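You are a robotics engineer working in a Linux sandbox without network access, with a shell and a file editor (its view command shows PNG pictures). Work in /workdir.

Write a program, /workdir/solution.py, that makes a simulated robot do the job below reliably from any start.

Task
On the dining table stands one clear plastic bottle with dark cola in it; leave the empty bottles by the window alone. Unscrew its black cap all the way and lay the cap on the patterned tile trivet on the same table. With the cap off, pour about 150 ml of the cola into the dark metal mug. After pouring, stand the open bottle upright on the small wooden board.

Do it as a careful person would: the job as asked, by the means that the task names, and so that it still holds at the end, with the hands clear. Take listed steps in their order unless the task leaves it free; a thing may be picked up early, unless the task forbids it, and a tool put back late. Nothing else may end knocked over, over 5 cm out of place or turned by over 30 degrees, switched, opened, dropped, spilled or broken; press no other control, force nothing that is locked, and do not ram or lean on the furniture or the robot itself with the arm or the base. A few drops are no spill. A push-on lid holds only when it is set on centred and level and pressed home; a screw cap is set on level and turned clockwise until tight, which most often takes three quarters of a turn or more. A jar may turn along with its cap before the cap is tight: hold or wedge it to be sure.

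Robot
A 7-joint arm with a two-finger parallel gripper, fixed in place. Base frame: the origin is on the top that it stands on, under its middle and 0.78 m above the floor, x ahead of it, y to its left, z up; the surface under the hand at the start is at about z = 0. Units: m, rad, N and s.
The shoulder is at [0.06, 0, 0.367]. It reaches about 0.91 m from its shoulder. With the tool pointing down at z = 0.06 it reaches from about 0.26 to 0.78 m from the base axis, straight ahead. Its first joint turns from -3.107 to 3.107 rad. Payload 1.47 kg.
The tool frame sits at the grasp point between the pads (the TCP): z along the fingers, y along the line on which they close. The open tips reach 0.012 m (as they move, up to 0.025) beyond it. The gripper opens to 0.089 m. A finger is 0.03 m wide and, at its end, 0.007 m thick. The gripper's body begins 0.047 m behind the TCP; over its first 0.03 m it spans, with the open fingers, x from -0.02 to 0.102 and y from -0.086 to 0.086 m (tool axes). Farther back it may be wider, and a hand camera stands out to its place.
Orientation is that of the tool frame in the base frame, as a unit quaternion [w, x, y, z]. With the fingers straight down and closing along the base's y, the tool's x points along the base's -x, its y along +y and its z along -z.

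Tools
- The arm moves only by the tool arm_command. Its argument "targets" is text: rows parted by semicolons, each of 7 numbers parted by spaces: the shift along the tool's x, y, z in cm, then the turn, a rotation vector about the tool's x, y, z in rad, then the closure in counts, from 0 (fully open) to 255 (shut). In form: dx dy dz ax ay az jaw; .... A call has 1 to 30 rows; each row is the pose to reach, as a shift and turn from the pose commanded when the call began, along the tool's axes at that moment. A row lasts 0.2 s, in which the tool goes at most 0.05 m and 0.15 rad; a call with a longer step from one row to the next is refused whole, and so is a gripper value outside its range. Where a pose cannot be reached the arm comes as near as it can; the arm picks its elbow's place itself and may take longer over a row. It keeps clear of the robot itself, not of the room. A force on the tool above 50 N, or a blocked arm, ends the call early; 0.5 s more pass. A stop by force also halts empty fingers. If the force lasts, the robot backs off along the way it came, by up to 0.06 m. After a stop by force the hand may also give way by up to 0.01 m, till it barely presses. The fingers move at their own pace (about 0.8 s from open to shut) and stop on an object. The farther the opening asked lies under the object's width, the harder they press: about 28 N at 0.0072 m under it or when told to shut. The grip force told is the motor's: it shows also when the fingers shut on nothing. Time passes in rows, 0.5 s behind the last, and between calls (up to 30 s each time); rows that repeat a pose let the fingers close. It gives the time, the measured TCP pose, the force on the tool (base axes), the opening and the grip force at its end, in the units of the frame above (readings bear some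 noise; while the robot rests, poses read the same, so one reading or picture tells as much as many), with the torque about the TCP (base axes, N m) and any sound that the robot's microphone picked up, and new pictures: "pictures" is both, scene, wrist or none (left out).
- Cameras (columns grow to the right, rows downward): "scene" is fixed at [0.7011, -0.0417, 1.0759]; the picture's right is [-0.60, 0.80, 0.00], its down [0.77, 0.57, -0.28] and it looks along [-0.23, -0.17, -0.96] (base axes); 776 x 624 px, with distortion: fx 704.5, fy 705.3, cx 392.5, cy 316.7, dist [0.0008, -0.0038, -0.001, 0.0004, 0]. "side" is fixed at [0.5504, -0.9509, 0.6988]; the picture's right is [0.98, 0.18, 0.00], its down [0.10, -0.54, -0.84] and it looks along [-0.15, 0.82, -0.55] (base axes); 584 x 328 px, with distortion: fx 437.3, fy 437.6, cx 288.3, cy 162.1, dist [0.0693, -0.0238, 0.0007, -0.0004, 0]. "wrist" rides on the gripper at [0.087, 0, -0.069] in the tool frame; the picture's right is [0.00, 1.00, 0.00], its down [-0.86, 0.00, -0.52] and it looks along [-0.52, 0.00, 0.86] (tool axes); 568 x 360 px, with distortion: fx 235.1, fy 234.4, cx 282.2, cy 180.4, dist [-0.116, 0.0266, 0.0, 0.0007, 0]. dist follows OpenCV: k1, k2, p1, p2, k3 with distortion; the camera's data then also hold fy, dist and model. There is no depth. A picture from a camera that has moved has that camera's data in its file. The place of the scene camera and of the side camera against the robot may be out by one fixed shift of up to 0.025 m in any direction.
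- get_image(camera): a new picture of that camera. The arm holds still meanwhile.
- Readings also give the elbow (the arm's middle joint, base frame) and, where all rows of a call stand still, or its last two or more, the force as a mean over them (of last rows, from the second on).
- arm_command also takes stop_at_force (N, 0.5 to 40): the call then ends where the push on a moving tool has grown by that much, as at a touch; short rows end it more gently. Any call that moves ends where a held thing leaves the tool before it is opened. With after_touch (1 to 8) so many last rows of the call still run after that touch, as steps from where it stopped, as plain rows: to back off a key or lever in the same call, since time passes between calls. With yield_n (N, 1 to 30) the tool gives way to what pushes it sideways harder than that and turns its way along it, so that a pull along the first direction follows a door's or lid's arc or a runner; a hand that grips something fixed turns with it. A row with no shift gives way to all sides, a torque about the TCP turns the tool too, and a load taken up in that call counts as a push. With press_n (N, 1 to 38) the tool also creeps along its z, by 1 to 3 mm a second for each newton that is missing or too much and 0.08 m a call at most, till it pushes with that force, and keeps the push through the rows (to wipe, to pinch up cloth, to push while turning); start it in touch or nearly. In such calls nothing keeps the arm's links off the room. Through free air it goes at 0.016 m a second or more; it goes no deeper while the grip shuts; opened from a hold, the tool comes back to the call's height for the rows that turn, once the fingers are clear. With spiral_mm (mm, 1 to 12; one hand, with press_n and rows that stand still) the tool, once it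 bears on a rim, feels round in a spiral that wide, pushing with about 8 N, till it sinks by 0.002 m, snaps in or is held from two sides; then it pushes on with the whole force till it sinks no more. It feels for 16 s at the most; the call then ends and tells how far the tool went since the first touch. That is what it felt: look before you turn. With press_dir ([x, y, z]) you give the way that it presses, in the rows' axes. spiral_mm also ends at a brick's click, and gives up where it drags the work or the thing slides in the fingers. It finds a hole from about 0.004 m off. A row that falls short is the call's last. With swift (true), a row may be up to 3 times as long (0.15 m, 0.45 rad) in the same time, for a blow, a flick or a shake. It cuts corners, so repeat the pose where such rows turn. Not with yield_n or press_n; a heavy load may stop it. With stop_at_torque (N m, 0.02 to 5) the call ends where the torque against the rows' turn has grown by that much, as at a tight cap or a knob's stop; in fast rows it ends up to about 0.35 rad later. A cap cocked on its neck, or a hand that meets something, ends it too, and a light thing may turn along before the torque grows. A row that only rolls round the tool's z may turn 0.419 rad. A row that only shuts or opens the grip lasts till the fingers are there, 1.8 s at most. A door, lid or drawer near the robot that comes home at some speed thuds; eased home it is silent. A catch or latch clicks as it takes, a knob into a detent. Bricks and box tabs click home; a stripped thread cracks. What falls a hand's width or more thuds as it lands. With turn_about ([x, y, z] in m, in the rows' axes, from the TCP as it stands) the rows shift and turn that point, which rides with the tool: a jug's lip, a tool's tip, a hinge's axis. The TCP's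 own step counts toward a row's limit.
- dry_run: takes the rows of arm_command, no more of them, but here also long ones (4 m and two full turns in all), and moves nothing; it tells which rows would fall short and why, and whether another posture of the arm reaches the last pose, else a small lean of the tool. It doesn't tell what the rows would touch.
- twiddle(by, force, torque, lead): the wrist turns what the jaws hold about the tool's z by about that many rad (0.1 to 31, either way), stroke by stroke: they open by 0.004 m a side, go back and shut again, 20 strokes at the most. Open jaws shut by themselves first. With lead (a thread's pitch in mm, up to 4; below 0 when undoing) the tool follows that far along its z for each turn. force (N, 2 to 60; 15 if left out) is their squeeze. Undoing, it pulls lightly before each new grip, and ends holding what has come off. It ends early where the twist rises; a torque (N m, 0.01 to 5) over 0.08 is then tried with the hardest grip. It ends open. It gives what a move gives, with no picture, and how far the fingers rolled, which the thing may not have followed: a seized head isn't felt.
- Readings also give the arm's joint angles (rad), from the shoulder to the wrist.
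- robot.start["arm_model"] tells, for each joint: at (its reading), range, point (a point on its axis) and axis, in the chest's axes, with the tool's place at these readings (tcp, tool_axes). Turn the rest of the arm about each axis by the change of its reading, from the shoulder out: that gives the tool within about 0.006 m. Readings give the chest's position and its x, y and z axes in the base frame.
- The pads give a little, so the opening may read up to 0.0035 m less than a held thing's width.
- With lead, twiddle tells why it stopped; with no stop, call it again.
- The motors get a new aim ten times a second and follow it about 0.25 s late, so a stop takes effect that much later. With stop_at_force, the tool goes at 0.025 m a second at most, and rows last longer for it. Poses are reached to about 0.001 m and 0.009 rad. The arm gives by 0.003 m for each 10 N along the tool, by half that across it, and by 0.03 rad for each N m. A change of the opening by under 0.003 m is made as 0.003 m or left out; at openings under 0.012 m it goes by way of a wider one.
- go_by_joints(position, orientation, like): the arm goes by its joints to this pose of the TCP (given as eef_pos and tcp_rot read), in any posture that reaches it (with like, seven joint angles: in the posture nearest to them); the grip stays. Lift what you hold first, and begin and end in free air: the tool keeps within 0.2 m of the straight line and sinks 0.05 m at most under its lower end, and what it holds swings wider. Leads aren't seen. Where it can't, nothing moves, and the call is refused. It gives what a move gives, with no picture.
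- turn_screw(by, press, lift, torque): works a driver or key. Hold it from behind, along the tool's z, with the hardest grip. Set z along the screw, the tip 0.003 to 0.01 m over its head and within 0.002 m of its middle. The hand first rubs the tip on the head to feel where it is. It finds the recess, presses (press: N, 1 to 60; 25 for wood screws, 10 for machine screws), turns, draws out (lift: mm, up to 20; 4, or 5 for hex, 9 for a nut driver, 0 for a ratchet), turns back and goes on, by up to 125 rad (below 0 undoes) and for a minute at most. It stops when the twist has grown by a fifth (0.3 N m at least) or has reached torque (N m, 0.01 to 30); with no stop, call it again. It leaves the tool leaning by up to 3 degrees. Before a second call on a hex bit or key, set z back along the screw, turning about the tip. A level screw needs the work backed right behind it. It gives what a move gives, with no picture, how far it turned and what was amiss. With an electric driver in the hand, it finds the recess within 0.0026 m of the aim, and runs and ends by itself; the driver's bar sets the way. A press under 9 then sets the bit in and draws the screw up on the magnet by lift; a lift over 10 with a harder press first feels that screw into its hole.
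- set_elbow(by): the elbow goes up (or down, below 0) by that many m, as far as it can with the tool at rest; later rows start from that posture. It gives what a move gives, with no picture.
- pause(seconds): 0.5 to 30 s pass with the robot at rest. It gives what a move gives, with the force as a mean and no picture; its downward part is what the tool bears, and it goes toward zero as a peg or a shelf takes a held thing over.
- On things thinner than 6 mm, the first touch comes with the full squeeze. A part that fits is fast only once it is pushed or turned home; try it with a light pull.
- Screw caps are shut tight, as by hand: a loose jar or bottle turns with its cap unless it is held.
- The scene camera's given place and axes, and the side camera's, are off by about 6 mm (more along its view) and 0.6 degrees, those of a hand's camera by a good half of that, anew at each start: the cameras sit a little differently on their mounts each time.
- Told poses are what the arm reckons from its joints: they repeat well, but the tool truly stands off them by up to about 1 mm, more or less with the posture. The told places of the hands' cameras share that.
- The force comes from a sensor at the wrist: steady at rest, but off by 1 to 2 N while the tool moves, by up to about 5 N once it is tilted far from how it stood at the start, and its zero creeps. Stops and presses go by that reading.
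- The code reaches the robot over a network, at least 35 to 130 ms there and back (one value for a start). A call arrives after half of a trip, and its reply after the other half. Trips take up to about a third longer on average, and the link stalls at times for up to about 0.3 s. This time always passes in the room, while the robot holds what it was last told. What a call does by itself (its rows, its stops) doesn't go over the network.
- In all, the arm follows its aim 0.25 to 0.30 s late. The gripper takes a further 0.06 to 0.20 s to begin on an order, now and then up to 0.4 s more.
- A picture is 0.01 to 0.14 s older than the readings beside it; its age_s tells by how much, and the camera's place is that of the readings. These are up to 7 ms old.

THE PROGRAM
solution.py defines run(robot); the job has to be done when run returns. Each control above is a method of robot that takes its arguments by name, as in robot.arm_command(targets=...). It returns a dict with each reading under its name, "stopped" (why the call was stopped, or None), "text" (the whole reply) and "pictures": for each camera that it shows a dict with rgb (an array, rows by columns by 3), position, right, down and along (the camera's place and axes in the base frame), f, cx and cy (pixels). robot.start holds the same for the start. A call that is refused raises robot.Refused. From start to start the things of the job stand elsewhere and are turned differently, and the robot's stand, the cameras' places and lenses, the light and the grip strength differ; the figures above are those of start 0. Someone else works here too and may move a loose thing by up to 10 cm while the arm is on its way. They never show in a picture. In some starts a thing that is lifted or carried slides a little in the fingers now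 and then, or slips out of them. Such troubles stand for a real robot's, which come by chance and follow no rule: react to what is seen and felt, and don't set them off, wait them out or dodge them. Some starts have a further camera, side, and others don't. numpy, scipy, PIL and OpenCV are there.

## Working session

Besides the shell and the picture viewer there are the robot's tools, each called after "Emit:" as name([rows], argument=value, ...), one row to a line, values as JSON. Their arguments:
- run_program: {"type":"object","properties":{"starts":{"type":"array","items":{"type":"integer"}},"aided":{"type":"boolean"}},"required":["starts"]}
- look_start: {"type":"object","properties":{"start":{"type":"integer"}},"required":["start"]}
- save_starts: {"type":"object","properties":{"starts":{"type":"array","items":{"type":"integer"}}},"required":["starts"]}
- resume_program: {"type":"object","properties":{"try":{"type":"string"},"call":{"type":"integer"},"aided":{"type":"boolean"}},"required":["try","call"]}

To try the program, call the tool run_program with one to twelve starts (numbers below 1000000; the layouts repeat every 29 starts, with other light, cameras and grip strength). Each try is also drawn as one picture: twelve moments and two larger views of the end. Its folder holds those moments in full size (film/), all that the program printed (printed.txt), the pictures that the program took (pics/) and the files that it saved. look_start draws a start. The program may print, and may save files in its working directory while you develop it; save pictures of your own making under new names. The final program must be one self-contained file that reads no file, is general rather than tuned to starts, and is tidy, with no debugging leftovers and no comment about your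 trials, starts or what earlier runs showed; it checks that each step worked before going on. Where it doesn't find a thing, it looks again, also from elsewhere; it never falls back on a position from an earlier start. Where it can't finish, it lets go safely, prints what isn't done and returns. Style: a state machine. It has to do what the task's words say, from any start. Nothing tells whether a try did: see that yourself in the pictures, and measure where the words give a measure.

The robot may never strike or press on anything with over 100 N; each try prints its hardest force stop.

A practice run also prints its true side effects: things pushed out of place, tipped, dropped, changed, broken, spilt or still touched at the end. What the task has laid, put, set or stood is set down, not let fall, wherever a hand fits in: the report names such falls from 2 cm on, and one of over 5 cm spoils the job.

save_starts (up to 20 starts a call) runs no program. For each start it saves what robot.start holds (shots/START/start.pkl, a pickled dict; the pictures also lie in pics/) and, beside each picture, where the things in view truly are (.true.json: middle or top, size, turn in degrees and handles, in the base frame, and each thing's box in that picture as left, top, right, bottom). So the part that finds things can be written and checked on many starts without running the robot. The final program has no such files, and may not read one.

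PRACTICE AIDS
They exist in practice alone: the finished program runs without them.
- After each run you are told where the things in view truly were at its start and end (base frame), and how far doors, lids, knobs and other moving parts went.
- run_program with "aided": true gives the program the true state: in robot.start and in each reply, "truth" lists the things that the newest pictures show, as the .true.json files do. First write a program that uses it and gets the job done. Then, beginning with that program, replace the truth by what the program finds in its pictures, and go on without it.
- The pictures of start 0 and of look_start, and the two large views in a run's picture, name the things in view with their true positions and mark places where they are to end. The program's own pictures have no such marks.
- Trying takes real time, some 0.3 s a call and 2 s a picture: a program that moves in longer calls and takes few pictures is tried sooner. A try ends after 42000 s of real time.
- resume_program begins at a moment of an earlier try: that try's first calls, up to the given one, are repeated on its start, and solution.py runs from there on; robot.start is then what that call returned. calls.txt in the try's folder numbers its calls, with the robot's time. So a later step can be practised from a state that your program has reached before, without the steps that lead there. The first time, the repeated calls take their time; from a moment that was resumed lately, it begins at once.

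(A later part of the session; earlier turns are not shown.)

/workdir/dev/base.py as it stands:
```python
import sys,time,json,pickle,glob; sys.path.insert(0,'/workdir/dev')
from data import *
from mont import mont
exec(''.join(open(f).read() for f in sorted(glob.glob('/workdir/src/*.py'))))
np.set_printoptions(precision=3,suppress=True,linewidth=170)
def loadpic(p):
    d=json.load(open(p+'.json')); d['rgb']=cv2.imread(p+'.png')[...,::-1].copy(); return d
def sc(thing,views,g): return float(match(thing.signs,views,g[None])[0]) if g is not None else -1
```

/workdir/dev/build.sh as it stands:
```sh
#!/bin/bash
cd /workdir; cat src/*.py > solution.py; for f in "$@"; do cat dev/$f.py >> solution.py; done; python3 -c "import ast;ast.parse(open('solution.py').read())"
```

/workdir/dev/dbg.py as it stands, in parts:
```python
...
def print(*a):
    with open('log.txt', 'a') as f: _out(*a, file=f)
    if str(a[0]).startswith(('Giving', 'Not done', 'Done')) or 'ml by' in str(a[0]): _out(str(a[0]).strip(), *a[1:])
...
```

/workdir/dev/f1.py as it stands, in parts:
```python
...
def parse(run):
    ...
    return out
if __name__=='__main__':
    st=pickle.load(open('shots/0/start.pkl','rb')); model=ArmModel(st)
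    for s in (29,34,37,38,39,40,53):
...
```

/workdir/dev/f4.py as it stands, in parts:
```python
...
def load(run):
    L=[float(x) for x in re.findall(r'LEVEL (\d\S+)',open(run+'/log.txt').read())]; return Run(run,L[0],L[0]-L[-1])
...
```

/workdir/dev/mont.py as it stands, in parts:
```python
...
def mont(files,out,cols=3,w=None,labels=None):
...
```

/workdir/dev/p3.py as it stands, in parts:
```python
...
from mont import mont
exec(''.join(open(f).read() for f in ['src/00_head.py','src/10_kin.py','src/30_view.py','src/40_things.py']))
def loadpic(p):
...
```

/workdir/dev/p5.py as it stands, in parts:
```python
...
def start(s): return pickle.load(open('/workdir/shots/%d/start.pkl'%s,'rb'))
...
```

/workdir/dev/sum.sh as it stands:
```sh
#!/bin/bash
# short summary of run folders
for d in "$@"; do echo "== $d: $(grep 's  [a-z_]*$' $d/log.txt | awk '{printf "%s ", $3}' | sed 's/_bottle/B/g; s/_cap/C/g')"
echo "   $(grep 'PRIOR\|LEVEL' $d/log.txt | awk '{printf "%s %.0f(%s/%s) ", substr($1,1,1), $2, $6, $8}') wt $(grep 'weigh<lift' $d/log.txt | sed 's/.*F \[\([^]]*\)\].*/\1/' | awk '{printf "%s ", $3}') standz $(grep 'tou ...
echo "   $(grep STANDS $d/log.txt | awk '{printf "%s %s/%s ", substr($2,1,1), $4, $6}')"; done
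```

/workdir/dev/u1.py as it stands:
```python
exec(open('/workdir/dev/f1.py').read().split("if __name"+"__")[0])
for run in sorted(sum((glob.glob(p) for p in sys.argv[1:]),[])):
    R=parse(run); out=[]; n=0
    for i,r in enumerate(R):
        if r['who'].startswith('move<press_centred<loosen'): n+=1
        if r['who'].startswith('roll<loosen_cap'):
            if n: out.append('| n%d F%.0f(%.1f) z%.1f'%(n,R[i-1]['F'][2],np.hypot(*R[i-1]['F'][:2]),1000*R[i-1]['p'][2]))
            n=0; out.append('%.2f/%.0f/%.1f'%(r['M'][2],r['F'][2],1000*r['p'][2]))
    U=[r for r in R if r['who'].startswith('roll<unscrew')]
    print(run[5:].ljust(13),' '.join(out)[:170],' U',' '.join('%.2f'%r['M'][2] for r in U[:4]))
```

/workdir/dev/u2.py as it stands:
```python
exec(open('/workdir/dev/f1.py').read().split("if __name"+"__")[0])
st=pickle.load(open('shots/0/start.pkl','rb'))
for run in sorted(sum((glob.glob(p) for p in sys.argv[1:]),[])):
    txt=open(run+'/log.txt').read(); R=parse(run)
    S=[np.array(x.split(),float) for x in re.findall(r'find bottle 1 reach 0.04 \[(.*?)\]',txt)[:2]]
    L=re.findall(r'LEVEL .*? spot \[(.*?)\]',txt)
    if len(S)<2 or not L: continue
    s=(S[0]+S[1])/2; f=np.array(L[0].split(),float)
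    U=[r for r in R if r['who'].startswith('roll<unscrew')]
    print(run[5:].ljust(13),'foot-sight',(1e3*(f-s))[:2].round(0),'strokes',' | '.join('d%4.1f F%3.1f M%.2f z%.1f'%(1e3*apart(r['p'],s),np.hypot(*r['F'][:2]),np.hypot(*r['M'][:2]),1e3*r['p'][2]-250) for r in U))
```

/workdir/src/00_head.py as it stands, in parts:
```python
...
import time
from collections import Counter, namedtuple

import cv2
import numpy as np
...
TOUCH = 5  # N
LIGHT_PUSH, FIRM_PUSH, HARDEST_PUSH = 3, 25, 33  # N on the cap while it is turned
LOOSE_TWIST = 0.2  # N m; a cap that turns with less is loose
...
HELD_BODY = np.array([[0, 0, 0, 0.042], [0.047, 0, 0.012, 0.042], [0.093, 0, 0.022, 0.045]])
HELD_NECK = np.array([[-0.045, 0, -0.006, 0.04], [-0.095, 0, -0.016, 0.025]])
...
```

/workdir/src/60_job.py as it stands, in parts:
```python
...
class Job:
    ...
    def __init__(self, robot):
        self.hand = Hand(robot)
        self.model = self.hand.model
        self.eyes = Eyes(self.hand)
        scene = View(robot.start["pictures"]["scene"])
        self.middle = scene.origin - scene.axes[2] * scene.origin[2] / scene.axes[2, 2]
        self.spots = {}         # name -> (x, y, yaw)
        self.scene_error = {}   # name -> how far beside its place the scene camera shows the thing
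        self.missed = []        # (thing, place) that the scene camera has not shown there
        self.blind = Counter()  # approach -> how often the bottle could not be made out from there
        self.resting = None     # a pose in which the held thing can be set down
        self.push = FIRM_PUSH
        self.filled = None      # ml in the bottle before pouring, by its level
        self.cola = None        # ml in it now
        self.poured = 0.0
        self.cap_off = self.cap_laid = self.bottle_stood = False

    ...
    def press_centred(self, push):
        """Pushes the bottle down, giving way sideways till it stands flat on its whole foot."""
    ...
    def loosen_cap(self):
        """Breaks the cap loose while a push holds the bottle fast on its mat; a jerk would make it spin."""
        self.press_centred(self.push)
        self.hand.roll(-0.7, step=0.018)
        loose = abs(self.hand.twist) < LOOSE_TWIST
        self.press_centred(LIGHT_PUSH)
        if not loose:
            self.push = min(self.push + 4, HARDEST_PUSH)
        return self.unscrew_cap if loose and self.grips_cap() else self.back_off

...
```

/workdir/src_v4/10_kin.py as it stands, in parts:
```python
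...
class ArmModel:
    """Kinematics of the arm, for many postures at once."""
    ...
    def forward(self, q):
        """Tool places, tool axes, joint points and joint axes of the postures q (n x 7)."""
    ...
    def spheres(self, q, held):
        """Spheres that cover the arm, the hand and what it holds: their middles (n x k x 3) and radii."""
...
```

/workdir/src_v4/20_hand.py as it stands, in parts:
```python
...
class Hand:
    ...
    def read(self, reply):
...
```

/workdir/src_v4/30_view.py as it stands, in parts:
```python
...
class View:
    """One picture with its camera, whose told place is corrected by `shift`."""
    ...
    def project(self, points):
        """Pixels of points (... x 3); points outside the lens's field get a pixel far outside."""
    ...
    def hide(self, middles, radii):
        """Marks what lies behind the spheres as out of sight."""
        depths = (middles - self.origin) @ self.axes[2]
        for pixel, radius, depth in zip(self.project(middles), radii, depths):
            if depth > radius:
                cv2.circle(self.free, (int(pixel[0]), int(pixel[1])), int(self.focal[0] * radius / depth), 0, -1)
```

```bash
cd /workdir; bash dev/build.sh; bash dev/sum.sh runs/028_* | grep -v "^   m"; grep -h INJECT runs/028_*/log.txt | tr '\n' ' '; python3 dev/u2.py 'runs/028_*'; python3 dev/u1.py 'runs/028_*'
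```

```text
== runs/028_start11: survey gripC loosenC unscrewC layC put_back back_off survey fetchC layC back_off survey gripB liftB carryB pour 
   L 770(0.86/0.50)  wt -9.6 -9.64  standz   MISS: 
== runs/028_start2: survey gripC survey gripC loosenC unscrewC back_off survey gripC loosenC unscrewC layC back_off survey gripB liftB carryB pour carryB standB survey gripB liftB carryB pour carryB standB survey 
   L 713(0.92/0.38) P 713(/) L 594(0.89/0.34) L 595(0.89/0.40) P 595(/) L 570(0.92/0.30)  wt -9.01 -9.08 -7.77 -7.59  standz 0.1475 by:Poured by:Poured  MISS: bottle bottle 
== runs/028_start22: survey gripC loosenC back_off survey gripC loosenC unscrewC layC back_off survey gripB liftB carryB pour look_again carryB pour carryB standB survey 
   L 727(0.91/0.51) P 727(/) L 580(0.93/0.36)  wt -9.15 -9.07  standz 0.1468 by:Poured  MISS: 
== runs/028_start24: survey gripC loosenC unscrewC back_off survey gripC loosenC unscrewC layC back_off survey gripB liftB carryB pour carryB standB survey 
   L 568(0.84/0.33) P 568(/) L 413(0.91/0.40)  wt -7.17 -7.18  standz 0.1471 by:Poured  MISS: 
== runs/028_start3: survey gripC loosenC unscrewC layC layC back_off survey gripB liftB carryB look_again put_back back_off survey gripB liftB carryB pour look_again put_back back_off survey gripB liftB carryB pour carryB standB survey 
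   L 746(0.92/0.52) L 744(0.92/0.55) P 744(/) L 744(0.92/0.53) P 744(/) L 600(0.84/0.34)  wt -9.25 -9.27 -9.13 -9.05 -9.28 -9.22  standz 0.1504 by:Poured  MISS: board 
== runs/028_start7: survey gripC loosenC unscrewC layC back_off survey gripB back_off survey gripB liftB carryB pour carryB standB look_again carryB standB survey 
   L 578(0.77/0.36) P 578(/) L 419(0.83/0.56)  wt -7.65 -7.69  standz 0.161 by:Poured  MISS: MISS 
   INJECT capoff    INJECT stuck    INJECT bottle1    INJECT short    INJECT tight    INJECT mug    INJECT notoff    INJECT trivet    INJECT mug55    INJECT bottle2    INJECT board 028_start11   foot-sight [ 1. -1.] strokes d 1.3 F0.2 M0.33 z8.2 | d 1.2 F1.4 M0.10 z9.0 | d 0.8 F1.0 M0.07 z7.1 | d 0.8 F1.6 M0.05 z7.6
028_start2    foot-sight [ 28. -47.] strokes d50.5 F1.8 M0.31 z5.4 | d52.5 F1.6 M0.39 z5.2 | d52.5 F0.9 M0.08 z3.8 | d51.3 F1.6 M0.10 z4.0 | d53.1 F1.1 M0.34 z8.4 | d52.3 F1.2 M0.10 z8.7 | d51.8 F1.6 M0.02 z7.2 | d53.0 F1.8 M0.09 z7.2
028_start22   foot-sight [-0.  5.] strokes d 3.1 F1.1 M0.16 z8.2 | d 2.3 F1.8 M0.04 z9.4 | d 2.6 F1.9 M0.01 z5.7 | d 2.1 F2.3 M0.07 z6.4
028_start24   foot-sight [-1.  2.] strokes d 1.1 F0.5 M0.35 z9.2 | d 1.8 F1.5 M0.03 z9.6 | d 2.1 F1.3 M0.09 z7.5 | d 2.3 F1.8 M0.07 z7.5
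028_start3    foot-sight [-2. 10.] strokes d 0.8 F0.9 M0.16 z8.5 | d 0.6 F2.0 M0.06 z9.8 | d 1.4 F2.0 M0.08 z7.6 | d 1.3 F1.9 M0.11 z8.5
028_start7    foot-sight [ 3. -1.] strokes d 0.9 F0.7 M0.23 z8.0 | d 0.5 F2.1 M0.02 z9.2 | d 1.8 F1.7 M0.06 z6.8 | d 0.5 F2.1 M0.08 z7.5
028_start11   | n5 F24(0.4) z256.9 -0.08/24/256.9 -0.07/24/256.9  U -0.01 -0.05 -0.01 -0.02
028_start2    | n10 F25(3.0) z257.0 -0.31/25/255.8 -0.07/22/256.0 | n16 F24(1.1) z256.8 -0.07/25/257.1 -0.07/26/257.2  U -0.01 -0.11 0.01 -0.06
028_start22   | n9 F25(1.3) z257.2 -0.10/24/257.3 -0.07/24/257.6 | n11 F28(0.6) z257.0 -0.06/29/257.2 -0.04/29/257.2  U -0.04 -0.01 0.00 0.00
028_start24   | n5 F25(1.0) z256.1 -0.09/25/256.8 -0.06/26/256.8  U -0.04 -0.01 -0.03 -0.02
028_start3    | n6 F25(1.1) z256.9 -0.05/25/256.9 -0.04/25/257.0  U -0.03 -0.02 0.00 0.01
028_start7    | n5 F24(1.1) z256.7 -0.03/25/256.8 -0.03/24/257.0  U -0.03 0.00 0.00 0.00
```

```bash
cd /workdir; grep -n "s  loosen_cap" -m1 -B8 -A42 runs/028_start2/log.txt | cut -c1-165; grep -n "s  carry_bottle" -m1 -B1 -A10 runs/028_start3/log.txt | cut -c1-165; grep -n "INJECT mug55" -A14 runs/028_start3/log.txt | cut -c1-165
```

```text
53-      find bottle 1 reach 0.04 [0.6931 0.1293 0.    ] 0.53 d=0.006 
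54-   . 43.7 roll<sight<grip_cap<g [0.692 0.123 0.305] F [ 0.2  0.2 -0.4] M [-0.02, 0.03, 0.0] w 0.0889 0.1 q [ 0.34  0.65 -0.24  1.2   0.15  1.31  1.09]  
55-   . 45.3 roll<sight<grip_cap<g [0.691  0.1233 0.3056] F [-0.1  0.5  0.4] M [-0.06, 0.0, -0.01] w 0.0889 0.1 q [ 0.5   0.69 -0.49  1.2   0.32  1.32  2.58]  
56-      find bottle 1 reach 0.04 [0.6949 0.1227 0.    ] 0.53 d=0.004 
57-   . 46.4 move<sight<grip_cap<g [0.6941 0.1254 0.3042] F [ 0.   0.2 -0.2] M [-0.02, 0.01, -0.02] w 0.0889 0.1 q [ 0.5   0.7  -0.49  1.18  0.32  1.33  2.58]  
58-   . 48.0 weigh<tare<sight<grip_cap<g [0.694  0.1256 0.3043] F [ 0.    0.12 -0.2 ] M [0.0, 0.0, -0.02] w 0.0889 0.0 q [ 0.5   0.7  -0.49  1.18  0.32  1.33  2.58] 
59-   . 50.6 move<grip_cap<g [0.6944 0.1262 0.2575] F [-0.3   0.28  0.4 ] M [-0.06, -0.05, -0.01] w 0.0889 0.0 q [ 0.53  0.74 -0.52  1.27  0.36  1.22  2.56]  
60-   . 52.3 move<grip<grip_cap<g [0.6942 0.1266 0.2574] F [-0.77  0.43  0.57] M [0.0, -0.03, 0.0] w 0.0376 23.9 q [ 0.53  0.74 -0.52  1.27  0.36  1.22  2.56]  
61:  52.3 s  loosen_cap
62-   . 53.5 move<press_centred<loosen_cap<g [0.6969 0.1267 0.2576] F [-4.39  0.72 16.79] M [0.19, 0.41, 0.01] w 0.0376 23.7 q [ 0.53  0.75 -0.52  1.26  0.37  1.23  
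63-   . 54.8 move<press_centred<loosen_cap<g [0.6952 0.1267 0.2572] F [-5.13  0.68 23.57] M [0.24, 0.39, 0.02] w 0.0376 24.0 q [ 0.54  0.74 -0.52  1.28  0.36  1.21  
64-   . 56.0 move<press_centred<loosen_cap<g [0.6948 0.1265 0.2571] F [-3.82  1.06 24.26] M [0.12, 0.12, 0.01] w 0.0376 24.0 q [ 0.54  0.73 -0.52  1.29  0.36  1.2   
65-   . 57.4 move<press_centred<loosen_cap<g [0.6943 0.1267 0.2572] F [-0.93  1.79 24.1 ] M [0.07, -0.02, 0.1] w 0.0376 24.0 q [ 0.54  0.73 -0.52  1.29  0.36  1.21  
66-   . 58.6 move<press_centred<loosen_cap<g [0.6945 0.1268 0.2571] F [-0.47  1.67 24.95] M [-0.03, -0.03, 0.02] w 0.0376 24.0 q [ 0.54  0.74 -0.52  1.27  0.36  1.22
67-   . 59.9 move<press_centred<loosen_cap<g [0.6946 0.1267 0.257 ] F [-0.53  1.48 24.89] M [-0.11, -0.1, 0.11] w 0.0376 23.6 q [ 0.53  0.74 -0.52  1.26  0.36  1.23 
68-   . 61.1 move<press_centred<loosen_cap<g [0.6945 0.1267 0.257 ] F [ 2.82  1.76 24.41] M [-0.06, 0.01, -0.02] w 0.0376 24.1 q [ 0.54  0.74 -0.52  1.27  0.36  1.22
69-   . 62.4 move<press_centred<loosen_cap<g [0.6945 0.1266 0.257 ] F [-0.63  1.6  25.71] M [-0.06, -0.01, -0.03] w 0.0376 23.6 q [ 0.53  0.74 -0.52  1.27  0.36  1.2
70-   . 63.7 move<press_centred<loosen_cap<g [0.6945 0.1266 0.257 ] F [-0.46  1.63 25.28] M [-0.07, -0.02, -0.03] w 0.0376 24.2 q [ 0.53  0.74 -0.52  1.27  0.36  1.2
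71-   . 64.9 move<press_centred<loosen_cap<g [0.6944 0.1266 0.257 ] F [ 2.47  1.71 24.51] M [-0.1, -0.01, -0.07] w 0.0376 23.9 q [ 0.54  0.74 -0.52  1.28  0.36  1.22
72-   . 71.6 roll<loosen_cap<g [0.6935 0.1226 0.2558] F [-1.4  -2.12 24.9 ] M [-0.08, -0.07, -0.31] w 0.0372 23.9 q [ 0.47  0.71 -0.42  1.29  0.29  1.2   2.06]  
73-   . 74.0 roll<loosen_cap<g [0.6956 0.126  0.256 ] F [ 3.3  -2.52 21.6 ] M [-0.1, -0.29, -0.07] w 0.0372 24.2 q [ 0.46  0.71 -0.39  1.28  0.26  1.19  1.9 ]  
74-   . 75.3 move<press_centred<loosen_cap<g [0.6938 0.1263 0.2561] F [ 4.77 -1.28  7.71] M [-0.23, -0.94, 0.02] w 0.0372 23.6 q [ 0.46  0.7  -0.39  1.29  0.26  1.19
75-   . 76.5 move<press_centred<loosen_cap<g [0.6939 0.1263 0.2561] F [ 4.67 -1.07  3.55] M [-0.18, -0.91, -0.02] w 0.0372 24.0 q [ 0.46  0.71 -0.39  1.29  0.26  1.2
76-   . 77.8 move<press_centred<loosen_cap<g [0.6951 0.1261 0.2558] F [ 4.49 -0.81  3.33] M [-0.22, -0.77, 0.01] w 0.0372 24.0 q [ 0.45  0.72 -0.38  1.26  0.27  1.22
77-   . 79.0 move<press_centred<loosen_cap<g [0.6944 0.1261 0.256 ] F [ 3.63 -0.99  3.49] M [-0.28, -0.67, 0.0] w 0.0372 24.3 q [ 0.45  0.72 -0.38  1.27  0.26  1.21 
78-   . 80.3 move<press_centred<loosen_cap<g [0.6952 0.1258 0.2558] F [ 3.26 -0.97  3.24] M [-0.38, -0.52, 0.05] w 0.0372 24.1 q [ 0.45  0.72 -0.38  1.26  0.27  1.22
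79-   . 81.5 move<press_centred<loosen_cap<g [0.6947 0.1258 0.2558] F [ 3.07 -0.65  4.08] M [-0.39, -0.42, 0.07] w 0.0372 24.2 q [ 0.45  0.72 -0.38  1.27  0.27  1.21
80-   . 82.8 move<press_centred<loosen_cap<g [0.6946 0.1254 0.2559] F [ 3.06 -0.39  3.1 ] M [-0.42, -0.36, 0.06] w 0.0372 23.8 q [ 0.45  0.71 -0.38  1.28  0.27  1.2 
81-   . 84.0 move<press_centred<loosen_cap<g [0.6946 0.1255 0.2558] F [ 3.07 -0.34  2.86] M [-0.38, -0.38, 0.06] w 0.0372 24.2 q [ 0.45  0.71 -0.38  1.28  0.27  1.2 
82-   . 85.3 move<press_centred<loosen_cap<g [0.6942 0.1261 0.2558] F [ 1.91 -0.69  3.52] M [-0.42, -0.17, 0.03] w 0.0372 24.0 q [ 0.45  0.71 -0.39  1.29  0.26  1.19
83-   . 86.5 move<press_centred<loosen_cap<g [0.6946 0.1258 0.2558] F [ 1.98 -0.23  3.1 ] M [-0.39, -0.16, 0.03] w 0.0372 24.1 q [ 0.45  0.71 -0.38  1.28  0.27  1.19
84-  86.5 s  unscrew_cap
85-   . 87.4 move<unscrew_cap<g [0.6942 0.1258 0.2558] F [ 2.1  -0.32  3.1 ] M [-0.42, -0.22, 0.04] w 0.0372 23.7 q [ 0.45  0.71 -0.39  1.29  0.26  1.19  1.89]  
86-   . 89.1 roll<unscrew_cap<g [0.6928 0.1274 0.2554] F [ 1.7  -0.42  2.7 ] M [-0.25, -0.19, -0.01] w 0.0372 24.4 q [ 0.24  0.68 -0.06  1.29  0.04  1.18  0.2 ]  
87-   . 89.9 move<unscrew_cap<g [0.6932 0.1269 0.2554] F [-0.8   0.58  3.7 ] M [-0.25, -0.19, 0.0] w 0.0372 24.4 q [ 0.23  0.68 -0.05  1.28  0.04  1.18  0.2 ]  
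88-   . 91.6 roll<unscrew_cap<g [0.6935 0.1255 0.2552] F [-0.8  -1.42  3.6 ] M [-0.35, -0.17, -0.11] w 0.0372 23.7 q [ 0.01  0.69  0.27  1.29 -0.18  1.19 -1.48]  
89-   . 92.9 move<grip<wind_back<unscrew_cap [0.6928 0.1264 0.2539] F [-0.41 -0.21  1.07] M [-0.03, -0.04, -0.02] w 0.0543 0.0 q [ 0.01  0.7   0.27  1.29 -0.17  1.19
90-   . 94.9 roll<wind_back<unscrew_cap<g [0.693  0.1259 0.254 ] F [-0.4   0.08  0.4 ] M [-0.03, -0.07, -0.02] w 0.054 0.1 q [ 0.25  0.68 -0.08  1.29  0.07  1.18  0.
91-   . 96.7 roll<wind_back<unscrew_cap<g [0.693  0.1266 0.2536] F [0.   0.18 0.2 ] M [-0.03, 0.0, -0.02] w 0.054 0.0 q [ 0.48  0.73 -0.44  1.28  0.31  1.22  2.35]  
92-   . 98.5 move<grip<wind_back<unscrew_cap [0.6929 0.1261 0.2541] F [0.68 0.08 0.44] M [-0.07, -0.07, 0.0] w 0.0376 24.3 q [ 0.48  0.72 -0.44  1.28  0.31  1.21  2.
93-   . 99.5 move<unscrew_cap<g [0.6935 0.1262 0.2541] F [-1.1  -0.72  0.8 ] M [0.04, 0.23, 0.0] w 0.0376 23.5 q [ 0.48  0.73 -0.44  1.27  0.31  1.22  2.35]  
94-   . 101.2 roll<unscrew_cap<g [0.6951 0.1264 0.2538] F [ 0.9  -0.22  1.8 ] M [-0.05, -0.06, 0.01] w 0.0372 23.0 q [ 0.28  0.68 -0.12  1.29  0.08  1.17  0.67]  
95-   . 102.1 move<unscrew_cap<g [0.6946 0.1263 0.2539] F [2.4  0.78 2.1 ] M [-0.07, -0.28, -0.01] w 0.0372 23.6 q [ 0.27  0.68 -0.11  1.3   0.08  1.17  0.67]  
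96-   . 103.8 roll<unscrew_cap<g [0.6927 0.1264 0.254 ] F [-1.5  -0.62  4.8 ] M [-0.06, -0.08, -0.06] w 0.0372 23.6 q [ 0.06  0.68  0.21  1.3  -0.14  1.18 -1.01]  
97-   . 105.0 move<unscrew_cap<g [0.6928 0.126  0.258 ] F [-0.1   0.18 -8.6 ] M [-0.05, -0.01, -0.02] w 0.0372 23.2 q [ 0.06  0.68  0.21  1.28 -0.14  1.19 -1.01]  
98-   . 106.6 weigh<unscrew_cap<g [0.6931 0.126  0.2627] F [-0.22  0.16 -8.69] M [-0.06, -0.05, -0.02] w 0.0372 23.6 q [ 0.06  0.68  0.21  1.28 -0.14  1.2  -1.01]  
99-   . 107.9 move<unscrew_cap<g [0.6925 0.1263 0.2545] F [-0.1  -0.32 -7.3 ] M [0.0, -0.03, -0.02] w 0.0372 23.3 q [ 0.06  0.68  0.21  1.3  -0.14  1.18 -1.01]  
100- 107.9 s  back_off
101-   . 109.3 move<grip<back_off [0.6926 0.1264 0.2541] F [-0.22 -0.19 -1.1 ] M [-0.01, 0.01, -0.01] w 0.0889 0.0 q [ 0.05  0.68  0.21  1.3  -0.14  1.18 -1.01]  
102-   . 111.4 move<back_off [0.6924 0.1269 0.3433] F [-0.2   0.18  0.2 ] M [-0.05, -0.04, -0.01] w 0.0889 0.1 q [ 0.07  0.66  0.22  1.08 -0.13  1.42 -1.02]  
103-   . 112.6 move<rise<back_off [0.693  0.1269 0.4198] F [ 0.    0.28 -0.5 ] M [-0.06, 0.01, -0.01] w 0.0889 0.0 q [ 0.12  0.78  0.2   0.64 -0.14  1.73 -1.04]  
117-   . 133.2 weigh<lift_bottle [0.6591 0.1682 0.3397] F [-0.18 -0.13 -9.27] M [0.12, 0.02, 0.15] w 0.0785 26.5 q [ 0.65  0.73  0.02  1.41 -1.29  1.66 -0.97]  
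118: 133.2 s  carry_bottle
119-      STANDS mug sight 0.00 borne 0.00 [-0.006 -0.006  0.   ] 
120-      STANDS board sight 0.43 borne 0.62 [0.    0.006 0.   ] GONE
121- 133.2 s  look_again
122-   . 134.1 move<look_again [0.6593 0.1681 0.3399] F [-0.06 -0.04 -9.22] M [0.12, 0.02, 0.14] w 0.0785 26.8 q [ 0.65  0.74  0.02  1.4  -1.28  1.66 -0.97]  
123-      find board 1 reach 0.14 [0.3939 0.5035 2.234 ] 0.41 d=0.031 MISS
124- 134.1 s  put_back
125-   . 141.0 move<touch_down<put_back [0.6591 0.1673 0.1922] F [-0.16 -0.04 -9.22] M [0.12, 0.02, 0.14] w 0.0785 26.5 q [ 0.63  1.    0.05  1.34 -1.3   1.61 -0.77]
126-   . 143.4 move<touch_down<put_back [0.6588 0.1687 0.1481] F [-0.06 -0.14 -9.12] M [0.13, 0.03, 0.15] w 0.0785 26.3 q [ 0.64  1.1   0.04  1.28 -1.3   1.58 -0.73]
127-   . 145.1 move<touch_down<put_back [0.6584 0.1678 0.1428] F [-0.06 -0.04 -7.82] M [0.14, 0.01, 0.16] w 0.0785 26.2 q [ 0.64  1.12  0.04  1.28 -1.3   1.58 -0.72]
128-   . 146.3 move<touch_down<put_back [0.6583 0.1681 0.1427] F [-0.36 -0.24 -5.22] M [0.06, 0.0, 0.12] w 0.0785 26.0 q [ 0.64  1.12  0.04  1.28 -1.3   1.58 -0.72] 
176:   INJECT mug55
177-   . 198.3 tilt<_tl<g<pour [0.3937 0.4201 0.2258] F [  0.79  -0.94 -10.8 ] M [-0.29, -0.15, 0.37] w 0.0773 24.9 q [ 0.91  0.41  0.35  2.39 -2.12  1.38  0.58]  
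178-      tilt 55.00 -> 54.72 from 0.33 held 744 gone 0.0
179-      STANDS mug sight 0.61 borne 0.04 [ 0.006 -0.004  0.   ] GONE
180-   . 202.5 tilt<_tl<g<pour [0.4013 0.331  0.3393] F [  0.69  -1.04 -11.  ] M [0.07, -0.17, 0.33] w 0.0773 24.3 q [ 0.82 -0.14  0.33  2.59 -1.81  1.06 -0.66]  
181-      tilt 0.00 -> 0.39 from 54.72 held 744 gone 0.0
182- 202.5 s  look_again
183-   . 207.1 move<look_again [0.6592 0.1695 0.3413] F [-0.51 -0.14 -9.  ] M [0.15, 0.02, 0.2] w 0.0768 24.2 q [ 0.62  0.74  0.08  1.39 -1.31  1.69 -0.96]  
184-      find mug 1 reach 0.14 [0.493  0.2756 0.    ] 0.27 d=0.137 MISS
185- 207.1 s  put_back
186-   . 214.1 move<touch_down<put_back [0.6587 0.1682 0.1922] F [-0.11 -0.24 -9.1 ] M [0.14, 0.03, 0.15] w 0.0768 24.0 q [ 0.62  1.    0.06  1.35 -1.31  1.61 -0.77]
187-   . 216.6 move<touch_down<put_back [0.6599 0.1674 0.1498] F [-0.41 -0.84 -4.6 ] M [0.11, 0.1, 0.19] w 0.0768 24.3 q [ 0.63  1.1   0.05  1.28 -1.31  1.59 -0.73] 
188-   . 217.7 move<touch_down<put_back [0.6602 0.1679 0.15  ] F [-0.21 -1.74 -2.8 ] M [0.03, 0.06, 0.2] w 0.0768 23.7 q [ 0.63  1.11  0.05  1.27 -1.31  1.6  -0.73] 
189-   . 219.0 move<touch_down<put_back [0.6603 0.1674 0.1499] F [-0.31 -1.24 -2.5 ] M [0.12, 0.08, 0.21] w 0.0768 23.5 q [ 0.63  1.1   0.05  1.28 -1.3   1.59 -0.73]
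190- 219.0 s  back_off
```

```bash
cd /workdir; grep -h "GONE" runs/019_*/log.txt runs/02[0-8]_*/log.txt; echo; grep -A6 "INJECT board" runs/018_start13/log.txt runs/019_start13/log.txt runs/028_start7/log.txt | grep "STANDS" ; echo; grep -h "STANDS board" runs/019_*/log.txt runs/02[0-8]_*/log.txt | awk '$6<0.84 {print $4, $6}' | sort | tr '\n' ';'; ls dev; grep -n "STANDS board" -m1 -B3 runs/028_start3/log.txt | cut -c1-60; grep -n " 133\.[0-9]" runs/028_start3/calls.txt; ls runs/028_start3/pics | head -60 | tr '\n' ' '
```

```text
      STANDS mug sight 0.60 borne 0.06 [-0.006 -0.004  0.   ] GONE
      STANDS board sight 0.27 borne 0.48 [-0.004  0.004  0.   ] GONE
      STANDS mug sight 0.20 borne 0.14 [0.002 0.006 0.   ] GONE
      STANDS board sight 0.50 borne 0.19 [-0.006 -0.004  0.   ] GONE
      STANDS mug sight 0.54 borne -0.02 [ 0.006 -0.002  0.   ] GONE
      STANDS board sight 0.29 borne 0.14 [0.006 0.006 0.   ] GONE
      STANDS board sight 0.18 borne 0.50 [-0.004  0.     0.   ] GONE
      STANDS board sight 0.25 borne 0.47 [ 0.002 -0.006  0.   ] GONE
      STANDS board sight 0.18 borne 0.70 [-0.002  0.004  0.   ] GONE
      STANDS mug sight 0.25 borne -0.01 [0.004 0.006 0.   ] GONE
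      STANDS board sight 0.43 borne 0.62 [0.    0.006 0.   ] GONE
      STANDS mug sight 0.61 borne 0.04 [ 0.006 -0.004  0.   ] GONE
      STANDS board sight 0.89 borne 0.23 [0.002 0.006 0.   ] GONE

runs/018_start13/log.txt-      STANDS mug sight 0.55 borne 0.84 [0. 0. 0.]
runs/018_start13/log.txt-      STANDS board sight 0.29 borne 0.51 [-0.004  0.006  0.   ]
runs/019_start13/log.txt-      STANDS mug sight 0.59 borne 0.81 [0. 0. 0.] 
runs/019_start13/log.txt-      STANDS board sight 0.27 borne 0.48 [-0.004  0.004  0.   ] GONE
runs/028_start7/log.txt-      STANDS mug sight 1.00 borne 0.87 [0. 0. 0.] 
runs/028_start7/log.txt-      STANDS board sight 0.89 borne 0.23 [0.002 0.006 0.   ] GONE

0.04 0.31;0.04 0.31;0.07 0.45;0.07 0.54;0.07 0.61;0.18 0.50;0.18 0.70;0.25 0.47;0.27 0.48;0.29 0.14;0.43 0.62;0.50 0.19;0.52 0.79;0.54 0.82;0.82 0.81;0.89 0.23;0.89 0.83;1.00 0.81;base.py
build.sh
c1.py
c2.py
c3.py
c4.py
c5.py
data.py
dbg.py
e1.py
e2.py
e3.py
e4.py
e5.py
f1.py
f10.py
f11.py
f12.py
f13.py
f14.py
f15.py
f2.py
f3.py
f4.py
f5.py
f6.py
f7.py
f8.py
f9.py
g1.py
h1.py
heldpic.py
inj.py
injx.py
l2.py
l3.py
l4.py
l5.py
l6.py
l7.py
l8.py
l9.npy
l9.py
last.sh
level.py
levels.json
lib.py
lv.py
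m1.py
mkinj.py
model1.py
mont.py
p1.py
p2.py
p3.py
p4.py
p5.py
p6.py
p7.py
p8.py
prof.py
rec.py
s1.py
s2.py
s3.py
sum.sh
t1.py
t2.py
u1.py
u2.py
v1.py
x1.py
x2.py
xx.py
117-   . 133.2 weigh<lift_bottle [0.6591 0.1682 0.3397] F [-
118- 133.2 s  carry_bottle
119-      STANDS mug sight 0.00 borne 0.00 [-0.006 -0.006  0
120:      STANDS board sight 0.43 borne 0.62 [0.    0.006 0.
82:82 133.2 s pause
83:83 133.2 s get_image
000_scene.json 000_scene.png 000_side.json 000_side.png 000_wrist.json 000_wrist.png 003_wrist.json 003_wrist.png 004_scene.json 004_scene.png 006_wrist.json 006_wrist.png 007_scene.json 007_scene.png 009_wrist.json 009_wrist.png 010_scene.json 010_scene.png 013_wrist.json 013_wrist.png 016_wrist.json 016_wrist.png 059_wrist.json 059_wrist.png 063_wrist.json 063_wrist.png 065_wrist.json 065_wrist.png 077_wrist.json 077_wrist.png 078_scene.json 078_scene.png 080_wrist.json 080_wrist.png 081_scene.json 081_scene.png 083_wrist.json 083_wrist.png 084_scene.json 084_scene.png 087_scene.json 087_scene.png 089_wrist.json 089_wrist.png 091_wrist.json 091_wrist.png 101_scene.json 101_scene.png 103_scene.json 103_scene.png 114_wrist.json 114_wrist.png 115_scene.json 115_scene.png 117_wrist.json 117_wrist.png 118_scene.json 118_scene.png 120_wrist.json 120_wrist.png 
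```

```bash
cd /workdir; cat > dev/h2.py <<'E'
exec(open('/workdir/dev/f1.py').read().split("if __name"+"__")[0])
ims=[]
for run,spot in (('runs/028_start3',(0.361,0.488)),('runs/026_start146',(0.396,0.452)),('runs/026_start150',(0.431,0.417))):
    lines=open(run+'/log.txt').read().split('\n'); k=[i for i,l in enumerate(lines) if 'board' in l and 'GONE' in l][0]
    l=[x for x in lines[:k] if x.startswith('   . ')][-1]; q=np.array(re.search(r'q \[(.*?)\]',l)[1].split(),float); t=float(l.split()[1])
    model=ArmModel(pickle.load(open('shots/%d/start.pkl'%(int(run.split('start')[1])%29),'rb')))
    best=None
    for f in sorted(glob.glob(run+'/pics/*_scene.png')):
        pic=loadpic(f[:-4]); v=View(pic); m,r=model.spheres(q[None],np.vstack([HELD_BODY,HELD_NECK])); v.hide(m[0],r)
        tt=pic.get('time',None)
        g=v.light[v.free==0].mean() if (v.free==0).any() else 0
        if best is None or g>best[0]: best=(g,f,pic,v)
    g,f,pic,v=best; im=pic['rgb'][...,::-1].copy(); print(f,[k for k in pic if k!='rgb'])
    cs,_=cv2.findContours((v.free==0).astype(np.uint8),cv2.RETR_LIST,cv2.CHAIN_APPROX_NONE); cv2.drawContours(im,cs,-1,(0,0,255),1)
    ims.append(im)
mont(ims,'view/h2.png',3,560)
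E
python3 dev/h2.py
```

```text
runs/028_start3/pics/144_scene.png ['position', 'right', 'down', 'along', 'f', 'cx', 'cy', 'fy', 'dist', 'model', 'age_s']
runs/026_start146/pics/103_scene.png ['position', 'right', 'down', 'along', 'f', 'cx', 'cy', 'fy', 'dist', 'model', 'age_s']
runs/026_start150/pics/113_scene.png ['position', 'right', 'down', 'along', 'f', 'cx', 'cy', 'fy', 'dist', 'model', 'age_s']
```

View /workdir/view/h2.png

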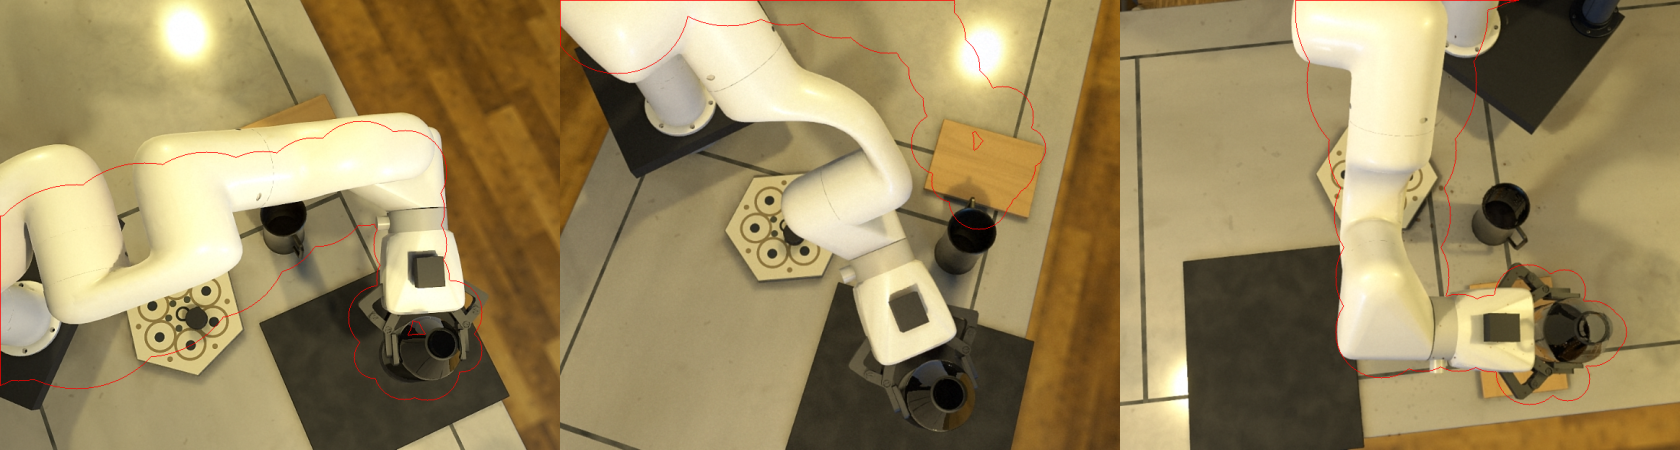

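```bash
cd /workdir; cat > dev/h3.py <<'E'
exec(open('/workdir/dev/f1.py').read().split("if __name"+"__")[0])
model=ArmModel(pickle.load(open('shots/0/start.pkl','rb')))
def scenes(run):
    calls=[l.split() for l in open(run+'/calls.txt')]; G=[float(c[1]) for c in calls if c[3]=='get_image']
    P=[f for f in sorted(glob.glob(run+'/pics/*.png')) if '/000_' not in f]; R=parse(run); assert len(P)==len(G),(len(P),len(G))
    out=[]
    for f,t in zip(P,G):
        if 'scene' in f:
            r=[r for r in R if r['t']<=t+1e-6][-1]; out.append((f,r))
    return out
if __name__=='__main__':
    ims=[]
    for run,ts in (('runs/028_start3',(133.2,198.3)),('runs/026_start146',None),('runs/026_start150',None),('runs/027_start153',None),('runs/027_start166',None)):
        S=[(f,r) for f,r in scenes(run) if r['w']<0.085]
        for f,r in ([x for x in S if x[1]['t'] in ts][:2] if ts else [S[0],S[3]]):
            pic=loadpic(f[:-4]); v=View(pic); m,rad=model.spheres(r['q'][None],np.vstack([HELD_BODY,HELD_NECK])); v.hide(m[0],rad); im=pic['rgb'][...,::-1].copy()
            cs,_=cv2.findContours((v.free==0).astype(np.uint8),cv2.RETR_LIST,cv2.CHAIN_APPROX_NONE); cv2.drawContours(im,cs,-1,(0,0,255),2)
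            _,_,pts,ax=model.forward(r['q'][None])
            for i,p in enumerate(v.project(pts[0])): cv2.circle(im,(int(p[0]),int(p[1])),5,(255,0,0),-1); cv2.putText(im,str(i),(int(p[0])+5,int(p[1])),0,.7,(255,0,0),2)
            a,b=v.project(np.array([pts[0,3],pts[0,3]+0.06*ax[0,3]])); cv2.line(im,tuple(a.astype(int)),tuple(b.astype(int)),(0,160,0),2)
            ims.append(im)
    mont(ims,'view/h3.png',4,440)
E
python3 dev/h3.py
```

```text
(no output)
```

View /workdir/view/h3.png

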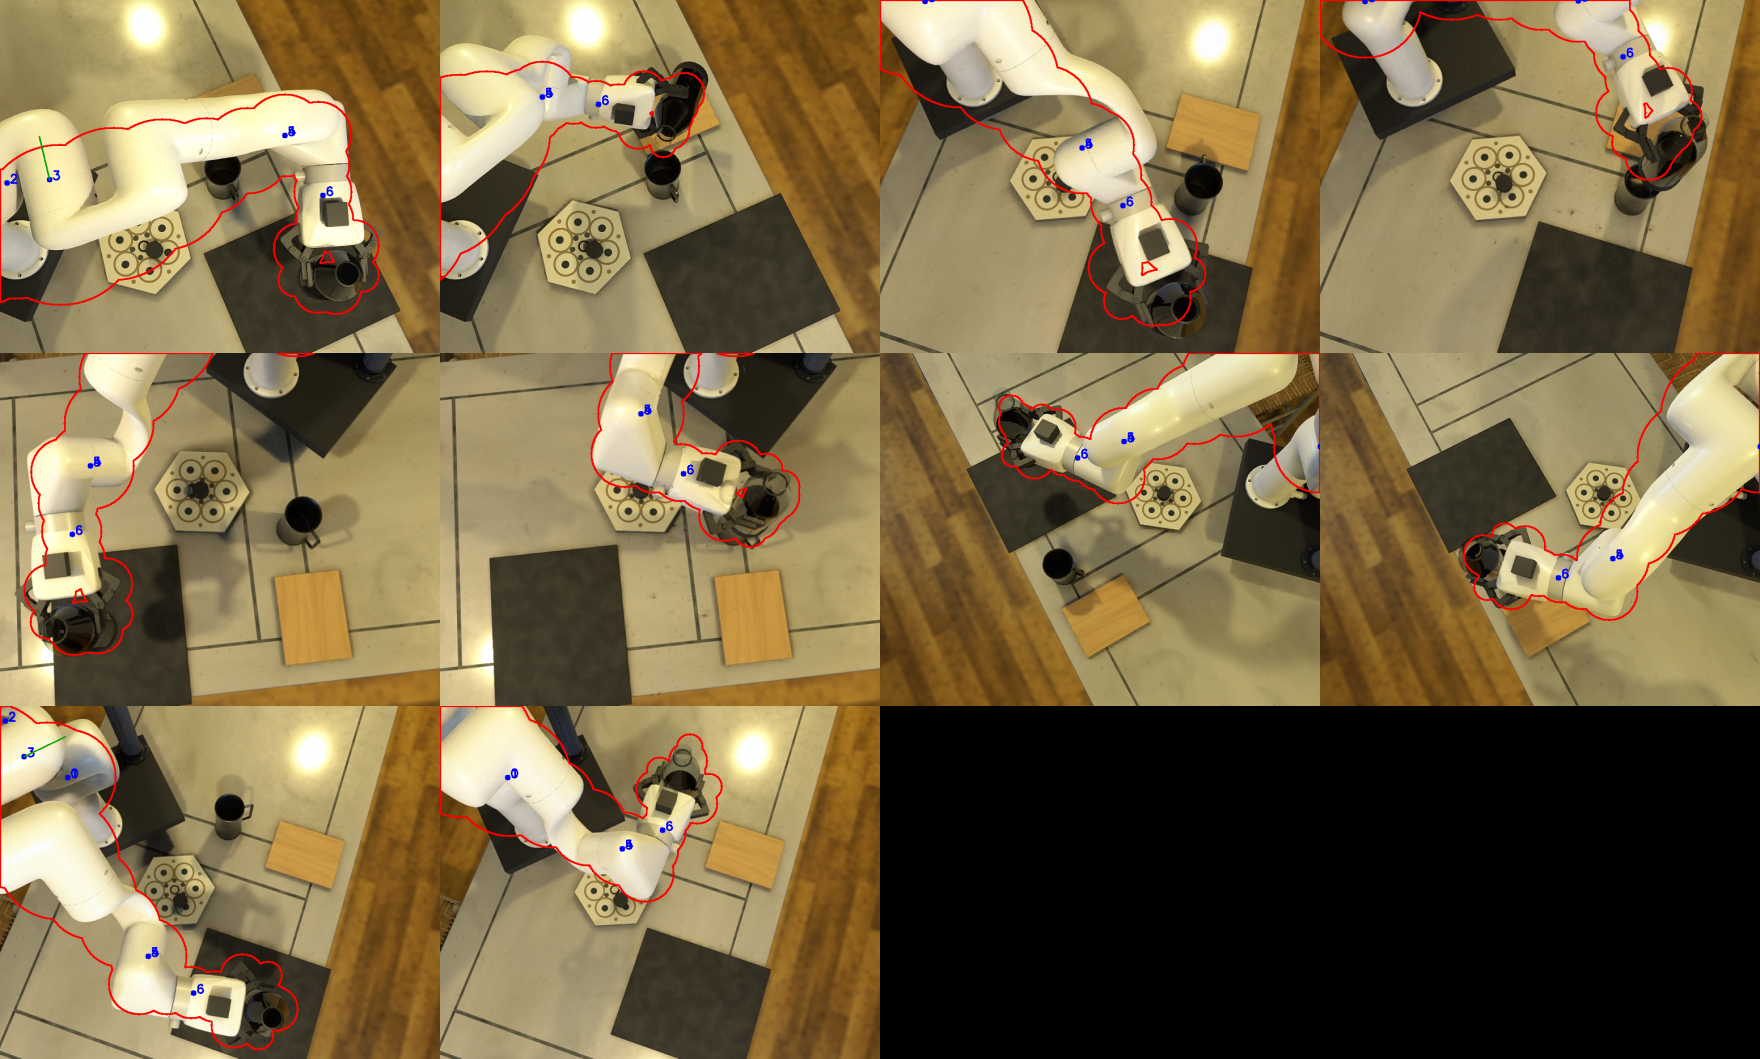

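```bash
cd /workdir; python3 - <<'E'
s=open('src/00_head.py').read()
s=s.replace("from collections import Counter, namedtuple\n","from collections import Counter, namedtuple\nfrom itertools import cycle\n")
s=s.replace("LIGHT_PUSH, FIRM_PUSH, HARDEST_PUSH = 3, 25, 33  # N on the cap while it is turned","LIGHT_PUSH, FIRM_PUSHES = 3, (25, 29, 33)  # N on a loose cap, and on a tight one from one attempt to the next")
open('src/00_head.py','w').write(s)
s=open('src/60_job.py').read()
s=s.replace("        self.push = FIRM_PUSH\n","        self.pushes = cycle(FIRM_PUSHES)\n").replace("self.press_centred(self.push)","self.press_centred(next(self.pushes))")
s=s.replace("        if not loose:\n            self.push = min(self.push + 4, HARDEST_PUSH)\n","")
open('src/60_job.py','w').write(s)
E
bash dev/build.sh; grep -n "push\b\|PUSH" solution.py; awk 'length>120{print FILENAME": "FNR}' solution.py; wc -l solution.py; sed -n 1,70p solution.py; grep -n "^# ---" -B3 -A2 solution.py
```

```text
27:LIGHT_PUSH, FIRM_PUSHES = 3, (25, 29, 33)  # N on a loose cap, and on a tight one from one attempt to the next
751:        self.pushes = cycle(FIRM_PUSHES)
893:    def press_centred(self, push):
898:            hand.move(at_height(aim, hand.place[2]), hand.upright(), rest=2, press_n=push)
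899:            if apart(hand.force, (0, 0)) < 1.5 and abs(hand.force[2] - push) < 3:
903:        """Breaks the cap loose while a push holds the bottle fast on its mat; a jerk would make it spin."""
907:        self.press_centred(LIGHT_PUSH)
927:            hand.roll(-1.8, press_n=LIGHT_PUSH)
1159 solution.py
"""Unscrews a cola bottle, lays the cap on a trivet, pours 150 ml into a mug, stands the bottle on a board."""
import time
from collections import Counter, namedtuple
from itertools import cycle

import cv2
import numpy as np
from scipy.spatial.transform import Rotation

# The things (m). Heights are above the table; the bottle stands on a thin mat.
BOTTLE_RADIUS, BOTTLE_HEIGHT, MAT_TOP = 0.04, 0.248, 0.005
CAP_RADIUS, CAP_HEIGHT, CAP_TOP = 0.019, 0.024, 0.257
MUG_RADIUS, MUG_TOP, HANDLE_REACH, HANDLE_TOP = 0.04, 0.151, 0.068, 0.13
BOARD_HALF, BOARD_TOP = (0.1, 0.075), 0.012
TRIVET_RADIUS, TRIVET_TOP = 0.1, 0.016
RING_RADIUS, RING_HEIGHT, BAND_TOP = 0.017, 0.2225, 0.0275  # marks on the bottle, above its foot
COLA_RADIUS = 0.039
INSIDE = ([0.002, 0.15, RING_HEIGHT], [COLA_RADIUS, COLA_RADIUS, 0.0136])  # the bottle's inner radius by height
EMPTY_WEIGHT = 1.65  # N
SHIFT_REACH = 0.14  # a thing that was moved is sought this far round its last place

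# The arm.
OPEN, AJAR, SHUT = 0, 100, 255
TWIST = 0.4  # turn of the downward tool from straight out; keeps the last joint off its end
STRETCHED, LEANED_BACK = 0.4, 0.9  # elbow and shoulder angles to stay away from
TOUCH = 5  # N
LIGHT_PUSH, FIRM_PUSHES = 3, (25, 29, 33)  # N on a loose cap, and on a tight one from one attempt to the next
LOOSE_TWIST = 0.2  # N m; a cap that turns with less is loose
OVER_BOTTLE, SAFE_HEIGHT = 0.305, 0.42
ARM_RADII = [0.1, 0.1, 0.09, 0.1, 0.1, 0.09, 0.07, 0.065, 0.065]  # of spheres from the shoulder to the wrist
FOREARM = 6  # the first of these spheres that can come near the table
HAND_SPHERES = np.array([  # x, y, z in the tool frame, radius
    [0, 0, -0.25, 0.055], [0, 0, -0.2, 0.048], [0, 0, -0.155, 0.048], [0, 0, -0.11, 0.048],
    [0, 0.045, -0.065, 0.042], [0, -0.045, -0.065, 0.042], [0, 0.055, -0.015, 0.028],
    [0, -0.055, -0.015, 0.028], [0.087, 0, -0.075, 0.025], [0.05, 0, -0.09, 0.02],
    [-0.04, 0, -0.09, 0.03]])
HELD_BODY = np.array([[0, 0, 0, 0.042], [0.047, 0, 0.012, 0.042], [0.093, 0, 0.022, 0.045]])
HELD_NECK = np.array([[-0.045, 0, -0.006, 0.04], [-0.095, 0, -0.016, 0.025]])
NOTHING = np.zeros((0, 4))

# Holding the bottle and pouring.
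GRASP_DIP, GRASP_HEIGHT, CARRY_HEIGHT = np.radians(12), 0.135, 0.34
STAND_OFF, LAST_LOOK = 0.18, 0.09  # distances from which the hand looks at the bottle
GRASP_SHORT = 0.004  # the TCP stays short of the bottle's axis, to keep the palm off it
DRY_TILT, FULL_TILT, TILT_STEP = 55, 100, 3.5  # degrees
LIP_HEIGHT = ([0, 20, 40, 55, 70, 80, 90], [0.453, 0.42, 0.35, 0.28, 0.212, 0.193, 0.183])  # by tilt
DOSE, ENOUGH = 150, 130  # ml
ML_PER_NEWTON = 100
WEIR = 345000  # ml a second, over the square of the cola's head above the lip
LAST_HEAD = 0.004  # the head at which the pour is to end
NOISE_AT_REST, NOISE_OF_MOVE = 2.5, 25  # ml between two weighings
ROW_TIME, CALL_TIME, STOP_LAG = 0.2, 0.6, 0.45  # s for a row, for a call besides its rows, and to stop the flow
MOVE_AGE, WEIGHING_AGE = 0.25, 0.73  # s by which a move's end and the weighed flow precede the reply

# Pictures.
FAINT_EDGE = 0.012  # slope of the log brightness, per pixel, that counts as half an edge
YAW_STEP = np.radians(10)
CIRCLE = np.radians(np.arange(0, 360, 15))
SURVEY_HEIGHT = 0.54
SURVEYS = [(-0.25, 0.33), (-0.45, 0.45), (-0.8, 0.3), (0.3, 0.4)]  # bearing and radius of the hand's rounds


class Stuck(Exception):
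    """The job cannot go on."""


# ------------------------------------------------------------------ geometry

UP = np.array([0.0, 0.0, 1.0])

64-    """The job cannot go on."""
65-
66-
67:# ------------------------------------------------------------------ geometry
68-
69-UP = np.array([0.0, 0.0, 1.0])
--
184-        return np.hstack([np.stack(links, 1), hand]), np.concatenate([ARM_RADII, riding[:, 3]])
185-
186-
187:# ------------------------------------------------------------------ the robot
188-
189-
--
309-        return view
310-
311-
312:# ------------------------------------------------------------------ pictures
313-
314-
--
371-                cv2.circle(self.free, (int(pixel[0]), int(pixel[1])), int(self.focal[0] * radius / depth), 0, -1)
372-
373-
374:# ------------------------------------------------------------------ the things
375-# Each model gives, for many guesses (x, y, yaw) at once, the signs that a picture should show.
376-
--
550-SURE_FROM_ONE_VIEW = 0.65
551-
552-
553:# ------------------------------------------------------------------ ways for the hand
554-
555-Way = namedtuple("Way", "cost poses choice", defaults=[None])
--
663-    return usable[merit.argmax()]
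664-
665-
666:# ------------------------------------------------------------------ the flow
667-
668-
--
731-        return (wanted - self.likely(self.gone)) / max(rate, 0.5) - WEIGHING_AGE - STOP_LAG
732-
733-
734:# ------------------------------------------------------------------ the job
735-
736-
```

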